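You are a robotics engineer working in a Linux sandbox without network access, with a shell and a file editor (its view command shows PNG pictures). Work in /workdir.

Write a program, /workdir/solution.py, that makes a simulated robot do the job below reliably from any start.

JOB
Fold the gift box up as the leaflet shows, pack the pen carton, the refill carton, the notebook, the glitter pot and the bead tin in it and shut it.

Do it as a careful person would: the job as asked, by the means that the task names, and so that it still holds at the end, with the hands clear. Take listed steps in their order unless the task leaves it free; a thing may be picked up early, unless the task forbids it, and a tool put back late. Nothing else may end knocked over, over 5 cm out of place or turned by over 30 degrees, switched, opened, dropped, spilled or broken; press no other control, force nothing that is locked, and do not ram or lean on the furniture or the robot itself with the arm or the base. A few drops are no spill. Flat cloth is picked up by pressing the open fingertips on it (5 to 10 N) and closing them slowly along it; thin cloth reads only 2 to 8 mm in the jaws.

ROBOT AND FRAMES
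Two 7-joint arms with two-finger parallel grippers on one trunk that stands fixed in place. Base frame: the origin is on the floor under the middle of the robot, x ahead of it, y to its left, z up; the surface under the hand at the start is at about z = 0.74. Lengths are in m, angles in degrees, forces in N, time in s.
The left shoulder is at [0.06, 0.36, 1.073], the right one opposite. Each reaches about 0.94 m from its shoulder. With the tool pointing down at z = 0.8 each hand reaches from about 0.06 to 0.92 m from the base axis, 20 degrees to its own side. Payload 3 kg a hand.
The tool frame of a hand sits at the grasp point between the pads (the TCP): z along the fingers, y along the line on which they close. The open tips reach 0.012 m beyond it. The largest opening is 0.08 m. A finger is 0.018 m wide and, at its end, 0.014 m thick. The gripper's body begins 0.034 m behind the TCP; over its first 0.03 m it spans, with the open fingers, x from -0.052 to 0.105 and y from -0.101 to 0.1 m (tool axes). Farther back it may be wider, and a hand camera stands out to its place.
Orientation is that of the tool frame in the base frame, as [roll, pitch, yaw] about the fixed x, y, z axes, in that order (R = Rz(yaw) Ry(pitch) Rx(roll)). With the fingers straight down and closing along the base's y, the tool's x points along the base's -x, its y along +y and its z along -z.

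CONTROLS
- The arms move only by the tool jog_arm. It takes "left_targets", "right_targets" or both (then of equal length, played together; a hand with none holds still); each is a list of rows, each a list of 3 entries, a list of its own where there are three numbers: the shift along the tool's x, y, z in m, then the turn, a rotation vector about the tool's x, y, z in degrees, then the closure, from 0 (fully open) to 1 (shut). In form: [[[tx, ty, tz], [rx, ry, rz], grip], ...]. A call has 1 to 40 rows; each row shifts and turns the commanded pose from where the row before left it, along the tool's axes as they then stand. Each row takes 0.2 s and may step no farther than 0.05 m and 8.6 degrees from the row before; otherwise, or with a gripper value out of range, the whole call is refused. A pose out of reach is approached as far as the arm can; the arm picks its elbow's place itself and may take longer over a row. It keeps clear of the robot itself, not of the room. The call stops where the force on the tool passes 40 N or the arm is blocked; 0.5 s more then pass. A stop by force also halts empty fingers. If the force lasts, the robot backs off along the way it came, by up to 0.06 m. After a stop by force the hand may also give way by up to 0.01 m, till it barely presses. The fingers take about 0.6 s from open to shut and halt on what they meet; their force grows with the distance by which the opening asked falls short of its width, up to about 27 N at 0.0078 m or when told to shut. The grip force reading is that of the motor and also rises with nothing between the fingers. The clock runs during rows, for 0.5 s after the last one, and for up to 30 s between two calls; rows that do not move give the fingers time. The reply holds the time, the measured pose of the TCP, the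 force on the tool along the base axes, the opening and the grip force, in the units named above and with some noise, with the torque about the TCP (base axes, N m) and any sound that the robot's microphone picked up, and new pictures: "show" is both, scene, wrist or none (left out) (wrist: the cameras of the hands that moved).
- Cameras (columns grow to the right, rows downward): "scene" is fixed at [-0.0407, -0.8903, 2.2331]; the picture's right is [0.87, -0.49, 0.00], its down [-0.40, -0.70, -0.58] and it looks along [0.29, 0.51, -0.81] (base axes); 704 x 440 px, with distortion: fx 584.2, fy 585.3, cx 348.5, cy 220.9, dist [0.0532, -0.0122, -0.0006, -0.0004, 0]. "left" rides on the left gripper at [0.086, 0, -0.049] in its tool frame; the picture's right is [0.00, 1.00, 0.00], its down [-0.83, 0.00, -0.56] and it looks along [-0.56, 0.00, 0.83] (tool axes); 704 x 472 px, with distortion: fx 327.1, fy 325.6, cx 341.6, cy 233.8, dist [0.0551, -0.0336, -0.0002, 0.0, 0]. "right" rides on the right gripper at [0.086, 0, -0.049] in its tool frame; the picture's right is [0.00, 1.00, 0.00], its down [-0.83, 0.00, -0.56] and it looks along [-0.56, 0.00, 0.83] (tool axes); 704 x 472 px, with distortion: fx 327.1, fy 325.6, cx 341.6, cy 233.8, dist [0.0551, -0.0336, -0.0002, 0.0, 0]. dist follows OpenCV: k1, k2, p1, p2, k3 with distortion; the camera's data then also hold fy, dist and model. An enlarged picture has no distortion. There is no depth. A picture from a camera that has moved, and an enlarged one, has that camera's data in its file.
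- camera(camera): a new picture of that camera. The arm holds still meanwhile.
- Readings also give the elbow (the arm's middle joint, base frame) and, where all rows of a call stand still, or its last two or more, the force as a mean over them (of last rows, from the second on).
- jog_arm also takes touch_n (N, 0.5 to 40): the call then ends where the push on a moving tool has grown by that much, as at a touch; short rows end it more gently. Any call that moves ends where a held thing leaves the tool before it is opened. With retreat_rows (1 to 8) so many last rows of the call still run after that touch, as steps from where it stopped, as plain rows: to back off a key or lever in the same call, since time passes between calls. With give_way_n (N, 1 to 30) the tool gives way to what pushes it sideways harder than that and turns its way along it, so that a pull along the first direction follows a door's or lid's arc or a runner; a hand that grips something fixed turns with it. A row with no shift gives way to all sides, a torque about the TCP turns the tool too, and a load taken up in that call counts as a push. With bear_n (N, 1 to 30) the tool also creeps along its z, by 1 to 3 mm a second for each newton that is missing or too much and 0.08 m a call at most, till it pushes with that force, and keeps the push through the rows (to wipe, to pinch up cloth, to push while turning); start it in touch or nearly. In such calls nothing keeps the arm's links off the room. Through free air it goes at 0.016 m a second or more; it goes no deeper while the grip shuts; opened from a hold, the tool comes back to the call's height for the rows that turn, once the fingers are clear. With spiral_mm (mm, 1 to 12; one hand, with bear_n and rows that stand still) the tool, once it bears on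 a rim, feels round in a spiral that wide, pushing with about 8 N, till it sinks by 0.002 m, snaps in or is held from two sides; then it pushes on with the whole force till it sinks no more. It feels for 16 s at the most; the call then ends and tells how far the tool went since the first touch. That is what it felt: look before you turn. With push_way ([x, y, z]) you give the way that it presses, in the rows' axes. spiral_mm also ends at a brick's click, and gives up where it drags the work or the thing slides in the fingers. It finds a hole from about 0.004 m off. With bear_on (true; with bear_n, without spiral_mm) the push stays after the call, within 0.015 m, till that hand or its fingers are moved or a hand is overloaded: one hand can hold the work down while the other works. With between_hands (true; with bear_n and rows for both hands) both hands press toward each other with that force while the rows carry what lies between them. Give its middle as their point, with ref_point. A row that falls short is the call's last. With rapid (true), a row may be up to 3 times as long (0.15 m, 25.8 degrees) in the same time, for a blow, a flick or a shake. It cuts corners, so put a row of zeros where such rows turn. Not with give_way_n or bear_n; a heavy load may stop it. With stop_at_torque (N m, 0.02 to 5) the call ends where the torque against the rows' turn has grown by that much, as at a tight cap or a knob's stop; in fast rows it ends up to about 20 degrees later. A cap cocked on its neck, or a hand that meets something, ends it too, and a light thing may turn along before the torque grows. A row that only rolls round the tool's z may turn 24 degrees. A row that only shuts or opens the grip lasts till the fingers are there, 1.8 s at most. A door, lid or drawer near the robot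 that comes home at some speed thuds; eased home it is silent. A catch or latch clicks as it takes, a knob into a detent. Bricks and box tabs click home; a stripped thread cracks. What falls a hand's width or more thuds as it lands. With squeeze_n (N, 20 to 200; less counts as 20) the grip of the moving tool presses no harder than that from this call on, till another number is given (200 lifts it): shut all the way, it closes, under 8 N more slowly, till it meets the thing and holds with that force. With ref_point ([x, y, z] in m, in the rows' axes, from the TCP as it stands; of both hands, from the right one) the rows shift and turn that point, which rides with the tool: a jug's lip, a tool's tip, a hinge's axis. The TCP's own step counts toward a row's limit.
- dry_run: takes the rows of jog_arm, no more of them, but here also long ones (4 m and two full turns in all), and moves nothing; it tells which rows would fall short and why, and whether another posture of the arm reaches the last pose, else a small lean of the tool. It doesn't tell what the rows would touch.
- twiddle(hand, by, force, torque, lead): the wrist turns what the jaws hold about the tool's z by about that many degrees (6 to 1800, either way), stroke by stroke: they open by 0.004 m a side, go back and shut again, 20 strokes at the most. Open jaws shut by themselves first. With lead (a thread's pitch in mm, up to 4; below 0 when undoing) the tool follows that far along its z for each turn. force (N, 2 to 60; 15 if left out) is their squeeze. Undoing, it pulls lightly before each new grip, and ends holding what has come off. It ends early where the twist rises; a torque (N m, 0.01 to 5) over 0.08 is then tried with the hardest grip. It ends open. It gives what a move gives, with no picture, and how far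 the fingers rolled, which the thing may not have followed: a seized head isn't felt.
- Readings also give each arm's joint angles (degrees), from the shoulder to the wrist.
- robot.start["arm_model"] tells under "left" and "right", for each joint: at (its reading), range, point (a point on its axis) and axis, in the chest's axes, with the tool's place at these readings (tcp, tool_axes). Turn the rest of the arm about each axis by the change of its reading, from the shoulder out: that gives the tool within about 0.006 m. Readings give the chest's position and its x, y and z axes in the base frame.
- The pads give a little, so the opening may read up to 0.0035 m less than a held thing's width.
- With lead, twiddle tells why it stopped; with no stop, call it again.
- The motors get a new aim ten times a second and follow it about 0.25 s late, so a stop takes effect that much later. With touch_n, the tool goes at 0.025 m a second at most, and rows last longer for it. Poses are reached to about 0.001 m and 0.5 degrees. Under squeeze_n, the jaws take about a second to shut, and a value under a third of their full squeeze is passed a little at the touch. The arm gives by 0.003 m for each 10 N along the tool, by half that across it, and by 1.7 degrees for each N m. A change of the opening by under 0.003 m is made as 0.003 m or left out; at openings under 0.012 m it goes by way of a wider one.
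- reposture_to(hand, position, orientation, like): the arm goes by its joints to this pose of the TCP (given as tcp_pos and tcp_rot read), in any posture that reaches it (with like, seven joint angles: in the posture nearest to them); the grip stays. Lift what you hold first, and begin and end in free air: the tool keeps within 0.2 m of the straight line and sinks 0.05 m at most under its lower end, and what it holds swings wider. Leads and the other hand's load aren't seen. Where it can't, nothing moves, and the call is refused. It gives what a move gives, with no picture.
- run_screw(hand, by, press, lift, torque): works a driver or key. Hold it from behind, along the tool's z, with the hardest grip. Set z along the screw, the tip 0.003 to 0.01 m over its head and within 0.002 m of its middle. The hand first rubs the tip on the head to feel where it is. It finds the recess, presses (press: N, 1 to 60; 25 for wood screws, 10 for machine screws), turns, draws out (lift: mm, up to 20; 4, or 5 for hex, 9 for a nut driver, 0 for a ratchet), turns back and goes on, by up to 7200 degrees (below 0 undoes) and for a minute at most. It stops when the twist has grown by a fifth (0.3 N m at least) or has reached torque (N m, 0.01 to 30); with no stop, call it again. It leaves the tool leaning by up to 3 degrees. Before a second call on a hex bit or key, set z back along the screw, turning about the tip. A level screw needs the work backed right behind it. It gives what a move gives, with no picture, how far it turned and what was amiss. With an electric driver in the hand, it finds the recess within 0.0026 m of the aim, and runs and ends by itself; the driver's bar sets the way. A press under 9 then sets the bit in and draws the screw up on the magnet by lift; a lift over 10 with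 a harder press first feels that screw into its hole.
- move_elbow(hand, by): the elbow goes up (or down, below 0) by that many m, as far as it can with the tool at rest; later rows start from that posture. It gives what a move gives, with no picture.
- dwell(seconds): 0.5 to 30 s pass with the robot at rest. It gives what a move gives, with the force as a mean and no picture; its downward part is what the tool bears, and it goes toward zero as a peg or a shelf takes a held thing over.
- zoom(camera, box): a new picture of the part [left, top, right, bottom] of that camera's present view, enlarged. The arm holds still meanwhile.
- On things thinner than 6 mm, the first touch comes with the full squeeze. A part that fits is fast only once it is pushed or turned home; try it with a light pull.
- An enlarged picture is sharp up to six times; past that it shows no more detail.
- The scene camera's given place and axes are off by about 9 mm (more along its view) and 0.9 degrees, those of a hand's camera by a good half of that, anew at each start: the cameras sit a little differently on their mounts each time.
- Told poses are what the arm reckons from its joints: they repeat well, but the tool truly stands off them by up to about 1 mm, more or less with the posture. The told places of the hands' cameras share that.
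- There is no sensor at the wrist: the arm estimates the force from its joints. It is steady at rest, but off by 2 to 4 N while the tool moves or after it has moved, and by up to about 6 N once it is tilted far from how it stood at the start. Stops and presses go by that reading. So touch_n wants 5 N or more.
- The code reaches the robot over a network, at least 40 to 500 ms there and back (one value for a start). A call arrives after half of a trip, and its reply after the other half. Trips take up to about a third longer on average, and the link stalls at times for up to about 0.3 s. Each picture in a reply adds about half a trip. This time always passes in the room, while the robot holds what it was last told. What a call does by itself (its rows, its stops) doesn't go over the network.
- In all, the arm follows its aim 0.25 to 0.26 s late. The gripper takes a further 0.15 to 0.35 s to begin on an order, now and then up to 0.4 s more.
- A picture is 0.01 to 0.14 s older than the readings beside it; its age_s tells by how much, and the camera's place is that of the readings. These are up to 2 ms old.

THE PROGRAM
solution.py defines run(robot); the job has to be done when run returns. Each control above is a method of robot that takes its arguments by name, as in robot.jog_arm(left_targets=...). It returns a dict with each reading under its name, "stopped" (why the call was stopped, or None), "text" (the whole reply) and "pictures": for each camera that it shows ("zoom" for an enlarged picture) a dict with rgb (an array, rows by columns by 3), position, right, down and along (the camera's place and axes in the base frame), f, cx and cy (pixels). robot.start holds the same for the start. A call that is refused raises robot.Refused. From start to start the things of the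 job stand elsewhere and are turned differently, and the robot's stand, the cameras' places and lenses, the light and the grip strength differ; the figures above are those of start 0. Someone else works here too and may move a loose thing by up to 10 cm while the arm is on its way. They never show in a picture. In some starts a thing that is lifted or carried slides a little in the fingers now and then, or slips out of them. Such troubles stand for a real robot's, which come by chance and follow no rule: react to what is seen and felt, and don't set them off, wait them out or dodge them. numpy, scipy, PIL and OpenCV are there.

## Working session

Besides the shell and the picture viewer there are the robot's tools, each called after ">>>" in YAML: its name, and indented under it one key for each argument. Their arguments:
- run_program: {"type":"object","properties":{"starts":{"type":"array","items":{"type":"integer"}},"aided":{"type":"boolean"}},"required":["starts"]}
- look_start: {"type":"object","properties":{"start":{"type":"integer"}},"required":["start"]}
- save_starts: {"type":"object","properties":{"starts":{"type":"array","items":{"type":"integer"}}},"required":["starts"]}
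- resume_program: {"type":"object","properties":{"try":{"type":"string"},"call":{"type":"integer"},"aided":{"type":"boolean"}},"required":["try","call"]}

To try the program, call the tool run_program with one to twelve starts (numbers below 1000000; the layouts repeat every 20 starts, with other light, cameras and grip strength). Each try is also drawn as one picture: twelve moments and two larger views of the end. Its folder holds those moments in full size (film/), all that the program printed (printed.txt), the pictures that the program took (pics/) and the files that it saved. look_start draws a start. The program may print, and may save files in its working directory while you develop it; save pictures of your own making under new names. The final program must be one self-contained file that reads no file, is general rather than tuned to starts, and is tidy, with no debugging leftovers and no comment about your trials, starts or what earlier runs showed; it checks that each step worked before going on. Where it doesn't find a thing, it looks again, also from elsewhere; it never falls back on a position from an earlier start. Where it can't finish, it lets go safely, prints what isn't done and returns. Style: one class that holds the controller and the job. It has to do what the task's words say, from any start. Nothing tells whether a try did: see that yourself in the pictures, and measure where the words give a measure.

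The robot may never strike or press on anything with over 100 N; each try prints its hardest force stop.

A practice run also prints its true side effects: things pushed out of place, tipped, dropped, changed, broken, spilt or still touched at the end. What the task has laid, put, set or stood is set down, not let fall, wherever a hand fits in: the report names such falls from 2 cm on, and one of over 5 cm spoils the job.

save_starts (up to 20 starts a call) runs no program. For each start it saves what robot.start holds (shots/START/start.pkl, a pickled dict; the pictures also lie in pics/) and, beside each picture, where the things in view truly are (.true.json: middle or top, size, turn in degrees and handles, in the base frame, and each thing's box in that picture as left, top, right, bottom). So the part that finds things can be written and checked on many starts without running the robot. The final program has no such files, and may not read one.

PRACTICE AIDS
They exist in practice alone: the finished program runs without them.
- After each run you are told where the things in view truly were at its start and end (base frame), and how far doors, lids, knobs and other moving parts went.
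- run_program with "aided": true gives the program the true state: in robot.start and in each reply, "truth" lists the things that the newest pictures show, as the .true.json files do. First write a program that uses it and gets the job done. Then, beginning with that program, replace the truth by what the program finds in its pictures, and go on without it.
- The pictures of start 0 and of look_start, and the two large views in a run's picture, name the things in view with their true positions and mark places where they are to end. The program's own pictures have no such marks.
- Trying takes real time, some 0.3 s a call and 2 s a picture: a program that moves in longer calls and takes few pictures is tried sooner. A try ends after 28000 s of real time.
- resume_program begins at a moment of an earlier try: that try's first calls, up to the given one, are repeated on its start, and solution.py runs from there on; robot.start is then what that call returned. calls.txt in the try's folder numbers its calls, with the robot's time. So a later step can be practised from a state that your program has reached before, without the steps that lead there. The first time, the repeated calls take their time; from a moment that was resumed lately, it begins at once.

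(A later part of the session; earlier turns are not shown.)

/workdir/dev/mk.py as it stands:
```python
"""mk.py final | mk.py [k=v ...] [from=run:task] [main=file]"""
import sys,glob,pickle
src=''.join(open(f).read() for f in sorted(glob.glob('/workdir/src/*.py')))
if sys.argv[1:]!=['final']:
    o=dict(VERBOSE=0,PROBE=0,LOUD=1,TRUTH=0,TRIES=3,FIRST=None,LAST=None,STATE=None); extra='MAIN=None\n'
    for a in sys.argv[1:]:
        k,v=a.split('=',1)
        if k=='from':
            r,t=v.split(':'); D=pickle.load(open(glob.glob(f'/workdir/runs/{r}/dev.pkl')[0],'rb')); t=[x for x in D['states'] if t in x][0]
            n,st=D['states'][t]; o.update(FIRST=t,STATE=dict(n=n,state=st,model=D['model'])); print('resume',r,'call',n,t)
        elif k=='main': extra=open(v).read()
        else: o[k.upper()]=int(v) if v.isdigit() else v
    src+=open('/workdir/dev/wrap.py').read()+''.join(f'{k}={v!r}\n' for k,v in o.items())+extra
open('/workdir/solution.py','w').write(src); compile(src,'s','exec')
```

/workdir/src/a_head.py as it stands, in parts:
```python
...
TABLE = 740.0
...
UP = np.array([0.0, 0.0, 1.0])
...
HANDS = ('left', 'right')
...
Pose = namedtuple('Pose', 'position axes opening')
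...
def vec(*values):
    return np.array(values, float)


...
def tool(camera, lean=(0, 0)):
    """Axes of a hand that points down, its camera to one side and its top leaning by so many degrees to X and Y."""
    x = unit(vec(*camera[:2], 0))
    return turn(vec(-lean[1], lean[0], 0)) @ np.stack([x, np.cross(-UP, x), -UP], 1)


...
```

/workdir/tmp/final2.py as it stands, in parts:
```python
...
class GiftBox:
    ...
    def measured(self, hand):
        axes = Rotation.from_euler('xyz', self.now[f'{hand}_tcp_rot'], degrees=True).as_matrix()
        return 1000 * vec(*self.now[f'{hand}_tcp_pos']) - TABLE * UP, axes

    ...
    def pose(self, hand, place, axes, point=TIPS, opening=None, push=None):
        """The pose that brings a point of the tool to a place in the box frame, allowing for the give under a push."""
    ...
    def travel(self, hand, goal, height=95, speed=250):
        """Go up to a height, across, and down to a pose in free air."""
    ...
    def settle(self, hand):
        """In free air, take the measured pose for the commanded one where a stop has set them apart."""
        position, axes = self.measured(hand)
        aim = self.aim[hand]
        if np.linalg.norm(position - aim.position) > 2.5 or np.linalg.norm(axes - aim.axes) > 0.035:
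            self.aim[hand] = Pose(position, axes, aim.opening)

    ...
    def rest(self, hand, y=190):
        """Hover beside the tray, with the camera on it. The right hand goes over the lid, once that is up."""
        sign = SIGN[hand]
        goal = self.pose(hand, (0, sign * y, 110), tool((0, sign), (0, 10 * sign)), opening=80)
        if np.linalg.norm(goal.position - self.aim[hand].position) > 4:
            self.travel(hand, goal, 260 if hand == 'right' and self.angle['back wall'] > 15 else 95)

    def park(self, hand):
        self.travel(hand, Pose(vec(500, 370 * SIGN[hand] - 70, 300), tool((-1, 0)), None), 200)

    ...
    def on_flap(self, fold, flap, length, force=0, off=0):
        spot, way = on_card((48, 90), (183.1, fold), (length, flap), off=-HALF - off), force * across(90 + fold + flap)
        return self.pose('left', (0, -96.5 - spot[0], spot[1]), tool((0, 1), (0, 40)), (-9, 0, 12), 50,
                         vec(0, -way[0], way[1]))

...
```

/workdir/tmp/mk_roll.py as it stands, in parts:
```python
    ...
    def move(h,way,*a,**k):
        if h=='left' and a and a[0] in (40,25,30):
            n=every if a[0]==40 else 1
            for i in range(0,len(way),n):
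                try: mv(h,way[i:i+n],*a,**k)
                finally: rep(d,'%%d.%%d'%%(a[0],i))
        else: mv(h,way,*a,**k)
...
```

```bash
cd /workdir; cat dev/wrap.py | head -80; ls shots | head -30; cat > tmp/b_rim.py <<'E'
def J(d,t):
    print(t,d.now['left_joint angles'],d.now['left_elbow'],d.now['left_tcp_pos'],'| R',d.now['right_elbow'],d.now['right_tcp_pos'])
def MAIN(d):
    d.task='x'
    for c in ('left','right','scene'): d.call('camera',camera=c)
    d.box=np.array([388.,-130.,-2.]); d.angle.update({'back wall':88,'lid':90}); J(d,'start')
    call=d.call
    def c2(control,**k):
        r=call(control,**k)
        if 'out of reach' in r['text']: print(r['text'])
        return r
    d.call=c2
    def on_rim(z, force=0):
        return d.pose('left', (0, 87, z), tool((0, 1)), opening=60, push=-force * UP)
    def go(t):
        try: d.travel('left', on_rim(100), 115); J(d,t+' over'); d.move('left',[on_rim(65)],40); J(d,t+' ok')
        except Failed as f: print(f); J(d,t+' fail')
        d.rest('left'); J(d,t+' rest')
    go('plain')
    for i in range(2):
        print(d.call('move_elbow',hand='left',by=-0.05)['text'][:200]); d.settle('left'); J(d,'lowered'); go('low%d'%i)
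E
python3 tmp/mk_roll.py tmp/b_rim.py
```

```text
# ================================================================ development wrapper
import re, resource, pickle, base64, json, time, traceback
np.set_printoptions(precision=1, suppress=True, linewidth=200)
TN = {n: 'gift box ' + n.replace('near', 'right').replace('far', 'left').replace('wing', 'lid wing').replace('flap', 'lid flap') for n in PANELS}
SHORT = {n: ''.join(w[0] for w in n.split()) if ' ' in n else n for n in PANELS}; SHORT.update({'far wing': 'fwing', 'near wing': 'nwing'})
class Stop(Exception): pass
class Dev(GiftBox):
    def __init__(s, robot):
        if 'arm_model' not in robot.start: robot.start['arm_model'] = STATE['model']
        super().__init__(robot); s.n = 0; s.T = {}; s.fresh = {}; s.log = []; s.ilog = []; s.states = {}; s.lines = []; s.t0 = time.time()
    def say(s, *a, loud=False, **k):
        t = ' '.join(str(x) for x in a); open('log.txt', 'a').write(t + '\n')
        if loud or VERBOSE: print(t)
    def call(s, c, **a):
        s.n += 1; r = super().call(c, **a)
        for x in r.get('truth') or []: s.T[x['name']] = x; s.fresh[x['name']] = s.n
        if r['stopped'] or 'out of reach' in r['text'] or 'heard' in r['text']:
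            s.say('  !', s.n, [l[:170] for l in r['text'].split('\n') if any(k in l for k in ('out of reach', 'heard', 'stopped'))][:2], loud=False)
        if c == 'move_elbow': s.say('  elbow up', s.n, a['hand'], r[a['hand'] + '_elbow'], r['text'].split('\n')[0][:150])
        if c == 'jog_arm':
            e = r.get('left_elbow') or s.now['left_elbow']
            if e[1] > 0.45: s.say('  elbow', s.n, e, np.round(s.now['left_joint angles']))
        return r
    def move(s, hand, way, *a, **k):
        try: super().move(hand, way, *a, **k)
        finally: open('joints.txt', 'a').write('%s|%d|%s|%s\n' % (s.task, s.n, hand[0], '|'.join(' '.join('%d' % x for x in s.now[h + '_joint angles']) + '|' + ' '.join('%d' % (1000 * x) for x in s.now[h + '_elbow']) + '|' + ' '.join('%.0f' % x for x in s.force(h)) for h in HANDS)))
        p, q = s.measured(hand), s.measured(OTHER[hand]); d = (q[0] - p[0]) * (1, 1, 0)
        if PROBE and np.linalg.norm(d) < 230:
            t = s.robot.dry_run(**{hand + '_targets': [[(0.04 * unit(d) @ p[1]).tolist(), [0, 0, 0], 0.0]]})['text']; s.n += 1
            m = re.search(r'other arm.*?short by ([\d.]+)', t)
            if 'other arm' in t:
                f = [x for x in traceback.extract_stack() if x.name not in ('move', 'travel', 'feel')][-1]
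                open('margin.txt', 'a').write('%s|%s|%d|%s|%s|%s\n' % (s.task, f.name + ' ' + hand, f.lineno, 40 - round(1000 * float(m.group(1))) if m else t[:200], s.box.round(), s.n))
    def view(s, hand):
        v = super().view(hand); v.n = s.n; return v
    def tbox(s):
        b = s.T.get('gift box'); return None if b is None else vec(b['centre'][0] * 1000, b['centre'][1] * 1000, wrap(b['yaw'] + 180))
    def tang(s): return {n: s.T[TN[n]]['now'] for n in PANELS if TN[n] in s.T and s.n - s.fresh[TN[n]] < 2}
    def locate(s, views, hinges=()):
        rec = dict(n=s.n, views=[(v.picture['position'], v.hand, v.pose, v.width) for v in views], box0=s.box, angle0=s.pre or dict(s.angle), hinges=list(hinges), ranges=s.ranges, mount=dict(s.mount), held=s.held)
        d = super().locate(views, hinges); t = s.tbox(); ta = s.tang(); c, sh = s.agreement(views)
        rec.update(box=s.box, angle=dict(s.angle), tbox=t, tang=ta); s.log.append(rec)
        err = '' if t is None else (s.box - t) @ spin(t[2])
        off = {SHORT[n]: (round(float(s.angle[n])), round(a)) for n, a in ta.items() if n in hinges or abs(a - s.angle[n]) > 5}
        bad = t is not None and (np.abs(err).max() > 2.6 or any(abs(ta[n] - s.angle[n]) > 6 for n in hinges if n in ta))
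        s.say('  look', s.n, 'd%.1f' % d, err, '%d %.2f' % (c, sh), off or '', {SHORT[n]: round(float(s.angle[n])) for n in hinges if n not in ta} or '', loud=bad and LOUD)
        if TRUTH:
            s.angle.update(ta)
            if np.abs(err).max() > 2.6: s.box = t
        return d
    pre = ranges = task = None
    def measure(s, *v, **r):
        s.pre, s.ranges = dict(s.angle), r
        try: super().measure(*v, **r)
        finally: s.pre = s.ranges = None
    def find_room(s, views):
        super().find_room(views); t = s.tbox()
        s.say('  room', 'box', s.box, '' if t is None else s.box - t, 'edge', s.table_edge, 'board', s.board, 'leaf', s.leaflet, 'foot', round((s.leaflet - s.box)[:2] @ along(s.leaflet[2])), np.array([s.agreement([v])[1] for v in views]) * 10, loud=LOUD)
    def find_item(s, name, view, middle, reach, floor, *a):
        sc, p = super().find_item(name, view, middle, reach, floor, *a); t = s.T.get(name)
        e = '' if not t else (p[:2] - 1000 * vec(*t['centre'][:2]), round(wrap(p[2] - t['yaw'], 90)), round(1000 * t['centre'][2] - TABLE - floor - ITEMS[name][0][2] / 2), s.n - s.fresh[name])
        s.say('  item', s.n, name[:4], 'r', reach, 'fl', round(floor), '%.2f' % sc, s.in_box(vec(*p[:2], 0))[:2], *e, 'w%.1f' % s.width('left'))
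        s.ilog.append(dict(n=s.n, name=name, view=(view.picture['position'], view.hand, view.pose, view.width, view.other), middle=middle, reach=reach, floor=floor, truth=t, mount=dict(s.mount), box=s.box))
        return sc, p
    def make_room(s, stage):
        a = s.box; l = s.lack(stage, a[None], 0); super().make_room(stage); s.say('  place', stage, a, l, '->', s.box, s.lack(stage, s.box[None], 0))
    def attempt(s, task, step, *more):
        s.states[task] = (s.n, pickle.dumps({k: ({h: tuple(p) for h, p in v.items()} if k == 'aim' else v) for k, v in s.__dict__.items() if k not in ('robot', 'now', 'n', 'T', 'fresh', 'log', 'ilog', 'states', 'lines', 't0')}))
        s.task = task
        if task == LAST: raise Stop
        s.say(task, s.n, round(s.now['time_s']), 'rt', round(time.time() - s.t0))
        if TRIES == 1:
            try: step(); return True
            except Failed as f: s.say('FAILED', task, s.n, f, loud=True); raise Stop
        def logged():
            try: step()
            except Failed as f: s.say('FAILED', task, s.n, f); raise
        return super().attempt(task, logged, *more)
    def back_off(s):
0
1
10
11
12
13
14
15
16
17
18
19
2
3
4
5
6
7
8
9
```

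>>> resume_program:
  try: "117_start155"
  call: 461
  aided: true

```text
start 155: the program ran to its end; ended at 801 s after 9 calls; force stops 0; side effects: none; picture: runs/118_start155/film.png
truly, at the start (base frame, m): gift box middle [0.41, -0.128, 0.741], turned -168.0 degrees; pen carton middle [0.436, 0.179, 0.768], turned 97.0 degrees; gift box inside top [0.41, -0.13, 0.743], turned -168.0 degrees; refill carton middle [0.494, 0.178, 0.766], turned 99.0 degrees; notebook middle [0.591, 0.154, 0.766], turned 103.0 degrees; glitter pot middle [0.552, 0.243, 0.767], turned 99.0 degrees; bead tin middle [0.627, 0.254, 0.767], turned 99.0 degrees; gift box left side middle [0.523, -0.104, 0.741], turned to 0.0 degrees (shut 90.0, open 0.0); gift box left front ear middle [0.498, 0.016, 0.741], turned to -0.0 degrees (shut 90.0, open 0.0); gift box leaflet middle [0.697, -0.218, 0.873], turned -85.0 degrees; order board middle [0.54, 0.195, 0.749], turned 99.0 degrees; gift box left back ear middle [0.548, -0.222, 0.741], turned to 0.0 degrees (shut 90.0, open 0.0); gift box front wall middle [0.386, -0.01, 0.741], turned to -0.0 degrees (shut 90.0, open 0.0); gift box wall top middle [0.38, 0.017, 0.741], turned to -0.0 degrees (shut 90.0, open 0.0); gift box back wall middle [0.435, -0.246, 0.741], turned to -0.0 degrees (shut 90.0, open 0.0); gift box inner wall middle [0.375, 0.044, 0.741], turned to 0.0 degrees (shut 90.0, open 0.0)
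truly, at the end (base frame, m): gift box middle [0.388, -0.13, 0.741], turned 178.0 degrees; gift box wall top middle [0.392, -0.036, 0.79], turned to 88.8 degrees (shut 90.0, open 0.0); gift box lid flap middle [0.392, -0.044, 0.779], turned to 88.9 degrees (shut 90.0, open 0.0); gift box front wall middle [0.392, -0.033, 0.766], turned to 89.4 degrees (shut 90.0, open 0.0); gift box lid middle [0.388, -0.137, 0.794], turned to 89.9 degrees (shut 90.0, open 0.0); order board middle [0.54, 0.195, 0.749], turned 99.0 degrees; gift box right lid wing middle [0.302, -0.129, 0.775], turned to 91.4 degrees (shut 90.0, open 0.0); gift box left lid wing middle [0.475, -0.136, 0.775], turned to 90.3 degrees (shut 90.0, open 0.0); gift box right side middle [0.297, -0.126, 0.766], turned to 89.5 degrees (shut 90.0, open 0.0); gift box left side middle [0.48, -0.133, 0.766], turned to 89.1 degrees (shut 90.0, open 0.0); gift box back wall middle [0.384, -0.227, 0.766], turned to 87.1 degrees (shut 90.0, open 0.0); gift box leaflet middle [0.697, -0.218, 0.873], turned -85.0 degrees
truly, parts that move: gift box left side turns from 90 (shut) to 0 (open) degrees: 0 at the start, 0 to 146.6 on the way, 89.1 at the end; gift box left front ear turns from 90 (shut) to 0 (open) degrees: -0 at the start, -27.9 to 152.5 on the way, 89.6 at the end; gift box left back ear turns from 90 (shut) to 0 (open) degrees: 0 at the start, -27.9 to 154.3 on the way, 89.4 at the end; gift box front wall turns from 90 (shut) to 0 (open) degrees: -0 at the start, -0 to 89.5 on the way, 89.4 at the end; gift box wall top turns from 90 (shut) to 0 (open) degrees: -0 at the start, -0 to 90.2 on the way, 88.8 at the end; gift box back wall turns from 90 (shut) to 0 (open) degrees: -0 at the start, -0.2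 to 90.5 on the way, 87.1 at the end; gift box inner wall turns from 90 (shut) to 0 (open) degrees: 0 at the start, 0 to 100.5 on the way, 90.4 at the end; gift box right side turns from 90 (shut) to 0 (open) degrees: 0 at the start, 0 to 146.8 on the way, 89.5 at the end
.062, 0.8605] | R [-0.066, -0.6361, 1.194] [0.3742, -0.4792, 0.8612]
time_s: 799.5
left_tcp_pos: [0.3936, 0.0621, 0.8604]
left_tcp_rot: [179.6, 10.2, 88.0]
left_wrist_force: [2.5, 0.2, 0.9]
left_moment: [0.22, 0.38, -0.1]
left_width: 0.0799
left_finger_force: 0.1
left_joint angles: [36.8, 25.1, -1.8, 117.4, -163.0, -32.7, 109.3]
left_elbow: [0.2289, 0.237, 1.3239]
left hand out of reach, approached as far as the arm can: row 1
right_tcp_pos: [0.3743, -0.4792, 0.8612]
right_tcp_rot: [179.9, 10.2, -92.3]
right_wrist_force: [-0.4, -1.4, -1.5]
right_moment: [0.1, 0.03, 0.12]
right_width: 0.0795
right_finger_force: 0.1
right_joint angles: [-130.4, 66.9, 88.0, 158.7, -73.0, 63.3, -65.3]
right_elbow: [-0.066, -0.6361, 1.194]
chest position: [-0.0001, -0.0001, 1.0731]
chest axes: [[1.0, 0.0, 0.0], [0.0, 1.0, 0.0], [0.0, 0.0, 1.0]]
time_s: 799.5
left_tcp_pos: [0.3936, 0.0621, 0.8604]
left_tcp_rot: [179.6, 10.2, 88.0]
left_wrist_force: [2.5, 0.2, 0.9]
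left_moment: [0.22, 0.38, -0.1]
left_width: 0.0799
left_finger_force: 0.1
left_
lowered [36.8, 25.1, -1.8, 117.4, -163.0, -32.7, 109.3] [0.2289, 0.237, 1.3239] [0.3936, 0.0621, 0.8604] | R [-0.066, -0.6361, 1.194] [0.3743, -0.4792, 0.8612]
time_s: 801.0
left_tcp_pos: [0.3943, 0.0618, 0.8607]
left_tcp_rot: [179.6, 10.2, 88.0]
left_wrist_force: [2.2, 0.7, 0.4]
left_moment: [0.16, 0.32, -0.02]
left_width: 0.0599
left_finger_force: 0.1
left_joint angles: [36.8, 25.2, -1.8, 117.2, -163.0, -32.8, 109.3]
left_elbow: [0.2289, 0.237, 1.3239]
left hand out of reach, approached as far as the arm can: row 2 (row 2: joint 5, 6 at its end (1 is at the shoulder); short by 0.035 m and 4.0 degrees)
right_tcp_pos: [0.3743, -0.4792, 0.8612]
right_tcp_rot: [179.9, 10.2, -92.3]
right_wrist_force: [-0.3, -1.4, -1.6]
right_moment: [0.08, 0.02, 0.09]
right_width: 0.0795
right_finger_force: 0.1
right_joint angles: [-130.4, 66.9, 88.0, 158.7, -73.0, 63.3, -65.3]
right_elbow: [-0.066, -0.6361, 1.194]
left joints allow a turn about the tool's z of: [310.0, -10.0]
chest position: [-0.0001, -0.0001, 1.0731]
chest axes: [[1.0, 0.0, 0.0], [0.0, 1.0, 0.0], [0.0, 0.0, 1.0]]
a pose of the left hand is out of reach
low1 fail [36.8, 25.2, -1.8, 117.2, -163.0, -32.8, 109.3] [0.2289, 0.237, 1.3239] [0.3943, 0.0618, 0.8607] | R [-0.066, -0.6361, 1.194] [0.3743, -0.4792, 0.8612]
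low1 rest [36.8, 25.2, -1.8, 117.2, -163.0, -32.8, 109.3] [0.2289, 0.237, 1.3239] [0.3943, 0.0618, 0.8607] | R [-0.066, -0.6361, 1.194] [0.3743, -0.4792, 0.8612]
end 86 MB 9 801 rt 9
```

```bash
cd /workdir; ls -t tmp | head -20; grep -l move_elbow tmp/*.py; cat runs/118_start155/printed.txt | head -5; for f in $(grep -l "move_elbow" tmp/*.py | grep -v final | head -3); do echo "== $f"; cat $f | cut -c1-200; done; sed -n 80,140p dev/wrap.py
```

```text
load.txt
m_x.py
b_rim.py
final2.py
m.png
o3.py
m_el.py
b2.py
o2.py
o1.py
cal.py
b1.py
mk_roll.py
m_roll.py
final1.py
e6.py
m_fr.py
e5.py
e4.py
e3.py
tmp/b_rim.py
tmp/final2.py
tmp/m_el.py
tmp/m_x.py
start [36.2, 25.2, -1.2, 117.2, -163.0, -32.4, 108.8] [0.2299, 0.238, 1.3242] [0.3949, 0.0611, 0.8596] | R [-0.066, -0.6361, 1.194] [0.3743, -0.4792, 0.8612]
time_s: 795.4
left_tcp_pos: [0.3949, 0.0611, 0.8601]
left_tcp_rot: [179.4, 10.5, 87.7]
left_wrist_force: [0.8, -0.1, -2.7]
== tmp/b_rim.py
def J(d,t):
    print(t,d.now['left_joint angles'],d.now['left_elbow'],d.now['left_tcp_pos'],'| R',d.now['right_elbow'],d.now['right_tcp_pos'])
def MAIN(d):
    d.task='x'
    for c in ('left','right','scene'): d.call('camera',camera=c)
    d.box=np.array([388.,-130.,-2.]); d.angle.update({'back wall':88,'lid':90}); J(d,'start')
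    call=d.call
    def c2(control,**k):
        r=call(control,**k)
        if 'out of reach' in r['text']: print(r['text'])
        return r
    d.call=c2
    def on_rim(z, force=0):
        return d.pose('left', (0, 87, z), tool((0, 1)), opening=60, push=-force * UP)
    def go(t):
        try: d.travel('left', on_rim(100), 115); J(d,t+' over'); d.move('left',[on_rim(65)],40); J(d,t+' ok')
        except Failed as f: print(f); J(d,t+' fail')
        d.rest('left'); J(d,t+' rest')
    go('plain')
    for i in range(2):
        print(d.call('move_elbow',hand='left',by=-0.05)['text'][:200]); d.settle('left'); J(d,'lowered'); go('low%d'%i)
== tmp/m_el.py
def MAIN(d):
    global TABLE
    d.task='x'; self=d
    d.park('right'); TABLE=780.0
    d.aim={h:Pose(*d.measured(h),80) for h in HANDS}
    def on_wall(z, y=97, force=0): return self.pose('left', (0, y, z), tool((0, 1), (0, 40)), (9, 0, 12), 50, -force * UP)
    def st(): return '%d/%d/%d'%(1000*d.now['left_elbow'][1],d.now['left_joint angles'][4],d.now['left_joint angles'][5])
    for box in ((515,-3,-5),(585,-5,-13),(468,-119,1),(380,-147,-2),(430,-230,5)):
        for var in ('up','as is'):
            d.box=vec(*box); out=[]
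            try:
                d.travel('left',d.pose('left',(0,100,150),tool((0,1)),opening=80))
                d.call('reposture_to',hand='left',position=d.now['left_tcp_pos'],orientation=d.now['left_tcp_rot'],like=[12,30,31,102,-21,55,-36]); d.settle('left')
                d.rest('left'); out.append(st())
                d.travel('left',on_wall(70),120); out.append(st())
                if var=='up':
                    d.call('move_elbow',hand='left',by=0.1); out.append('UP '+st()+' %.1f'%np.linalg.norm(d.measured('left')[0]-d.aim['left'].position)); d.settle('left')
                for way in ([on_wall(51)],[on_wall(58,105),on_wall(85,160)],[d.on_flap(73,60,30)],[d.on_flap(81,101,12)],[on_wall(85,160)]):
                    d.move('left',way,80); out.append(st())
                d.rest('left'); out.append(st())
            except Failed as f: out.append(str(f)[:70]); d.settle('left')
            print(box,var,*out)
== tmp/m_x.py

MODEL={'left': {'at': [-17.08, -24.51, 2.0, 148.61, 0.92, 55.98, -15.82], 'range': [[-164.0, 164.0], [-99.0, 99.0], [-164.0, 164.0], [6.0, 174.0], [-164.0, 164.0], [-33.0, 179.0], [-209.0, 119.0]], 'p
_run=run
def run(robot):
    robot.start.setdefault('arm_model',MODEL); _run(robot)
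NAMES=('front wall','wall top','inner wall','near front ear','far front ear','near side','far side')
pad = Pad('left', (0, 96.5), (0, 1), (-1, 0))
def prep(d):
    d.task='x'
    for c in ('left','right','scene'): d.call('camera',camera=c)
    d.box=d.tbox(); d.angle.update({n:d.T[TN[n]]['now'] for n in PANELS if TN[n] in d.T})
    d.held=('right',(0,-78)); print(d.box,{SHORT[n]:round(a) for n,a in d.angle.items()})
    d.box0=d.box.copy()
def rep(d,t):
    for c in ('right','left'): d.call('camera',camera=c)
    print(t,d.pad_spot(pad,0,-37),d.force('left'),((d.tbox()-d.box0)@spin(d.box[2]))[:2],' '.join('%s %d'%(SHORT[n],round(d.T[TN[n]]['now'])) for n in NAMES if TN[n] in d.T and d.n-d.fresh[TN[n]]<3))
def stepwise(d,every=2):
    mv=d.move
    def move(h,way,*a,**k):
        if h=='left' and a and a[0] in (40,25,30):
            n=every if a[0]==40 else 1
            for i in range(0,len(way),n):
                try: mv(h,way[i:i+n],*a,**k)
                finally: rep(d,'%d.%d'%(a[0],i))
        else: mv(h,way,*a,**k)
    d.move=move
def J(d,t):
    print(t,d.now['left_joint angles'],d.now['left_elbow'],d.now['left_tcp_pos'],'| R',d.now['right_elbow'],d.now['right_tcp_pos'])
def MAIN(d):
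    d.task='x'
    for c in ('left','right','scene'): d.call('camera',camera=c)
    d.box=np.array([388.,-130.,-2.]); d.angle.update({'back wall':88,'lid':90}); J(d,'start')
    call=d.call
    def c2(control,**k):
        r=call(control,**k)
        if 'out of reach' in r['text']: print(r['text'])
        return r
    d.call=c2
    def on_rim(z, force=0):
        return d.pose('left', (0, 87, z), tool((0, 1)), opening=60, push=-force * UP)
    def go(t):
        try: d.travel('left', on_rim(100), 115); J(d,t+' over'); d.move('left',[on_rim(65)],40); J(d,t+' ok')
        except Failed as f: print(f); J(d,t+' fail')
        d.rest('left'); J(d,t+' rest')
    go('plain')
    for i in range(2):
        print(d.call('move_elbow',hand='left',by=-0.05)['text'][:200]); d.settle('left'); J(d,'lowered'); go('low%d'%i)
    def back_off(s):
        s.say('  back off', s.n); super().back_off()
    def steps(s):
        st = super().steps(); return st[[t[0] for t in st].index(FIRST):] if FIRST else st
def run(robot):
    d = Dev(robot)
    if STATE:
        d.__dict__.update(pickle.loads(STATE['state'])); d.aim = {h: Pose(*p) for h, p in d.aim.items()}; d.n = STATE['n']
    try: (MAIN or Dev.run)(d)
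    except Stop: pass
    except Exception: d.say(traceback.format_exc()[-500:], loud=True)
    d.say('end', resource.getrusage(0).ru_maxrss // 1024, 'MB', d.n, round(d.now['time_s']), 'rt', round(time.time() - d.t0), loud=True)
    pickle.dump(dict(log=d.log, ilog=d.ilog, states=d.states, model=robot.start['arm_model'], T=d.T), open('dev.pkl', 'wb'))
```

```bash
cd /workdir; cat > tmp/m_el2.py <<'E'
def MAIN(d):
    global TABLE
    d.task='x'; self=d
    rng=np.random.default_rng(int(d.robot.start['pictures']['scene']['rgb'].sum()))
    d.park('right'); TABLE=765.0
    d.aim={h:Pose(*d.measured(h),80) for h in HANDS}
    def on_wall(z, y=97, force=0): return self.pose('left', (0, y, z), tool((0, 1), (0, 40)), (9, 0, 12), 50, -force * UP)
    def st(): return '%d/%d/%d'%(1000*d.now['left_elbow'][1],d.now['left_joint angles'][4],d.now['left_joint angles'][5])
    def up(by): d.call('move_elbow',hand='left',by=by); d.settle('left')
    for i in range(2):
        box=(int(rng.uniform(360,600) if i else rng.uniform(360,480)),int(rng.uniform(-170,10)),int(rng.uniform(-8,3)))
        for var in ('none','after','both'):
            d.box=vec(*box); out=[]
            try:
                d.travel('left',d.pose('left',(0,100,150),tool((0,1)),opening=80))
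                d.call('reposture_to',hand='left',position=d.now['left_tcp_pos'],orientation=d.now['left_tcp_rot'],like=[12,30,31,102,-21,55,-36]); d.settle('left')
                d.rest('left'); out.append(st())
                if var=='both': up(0.1); out.append('UP '+st())
                d.travel('left',on_wall(70),120); out.append(st())
                if var!='none': up(0.1); out.append('UP '+st())
                for way in ([on_wall(51),on_wall(58,105),on_wall(85,160)],[d.on_flap(73,60,30),d.on_flap(81,101,12)],[on_wall(85,160)]):
                    d.move('left',way,80); out.append(st())
                d.rest('left'); out.append(st())
            except Failed as f: out.append(str(f)[:40]); d.settle('left')
            print(box,var,*out)
E
python3 dev/mk.py truth=0 loud=0 verbose=0 tries=1 main=tmp/m_el2.py
```

```text
(no output)
```

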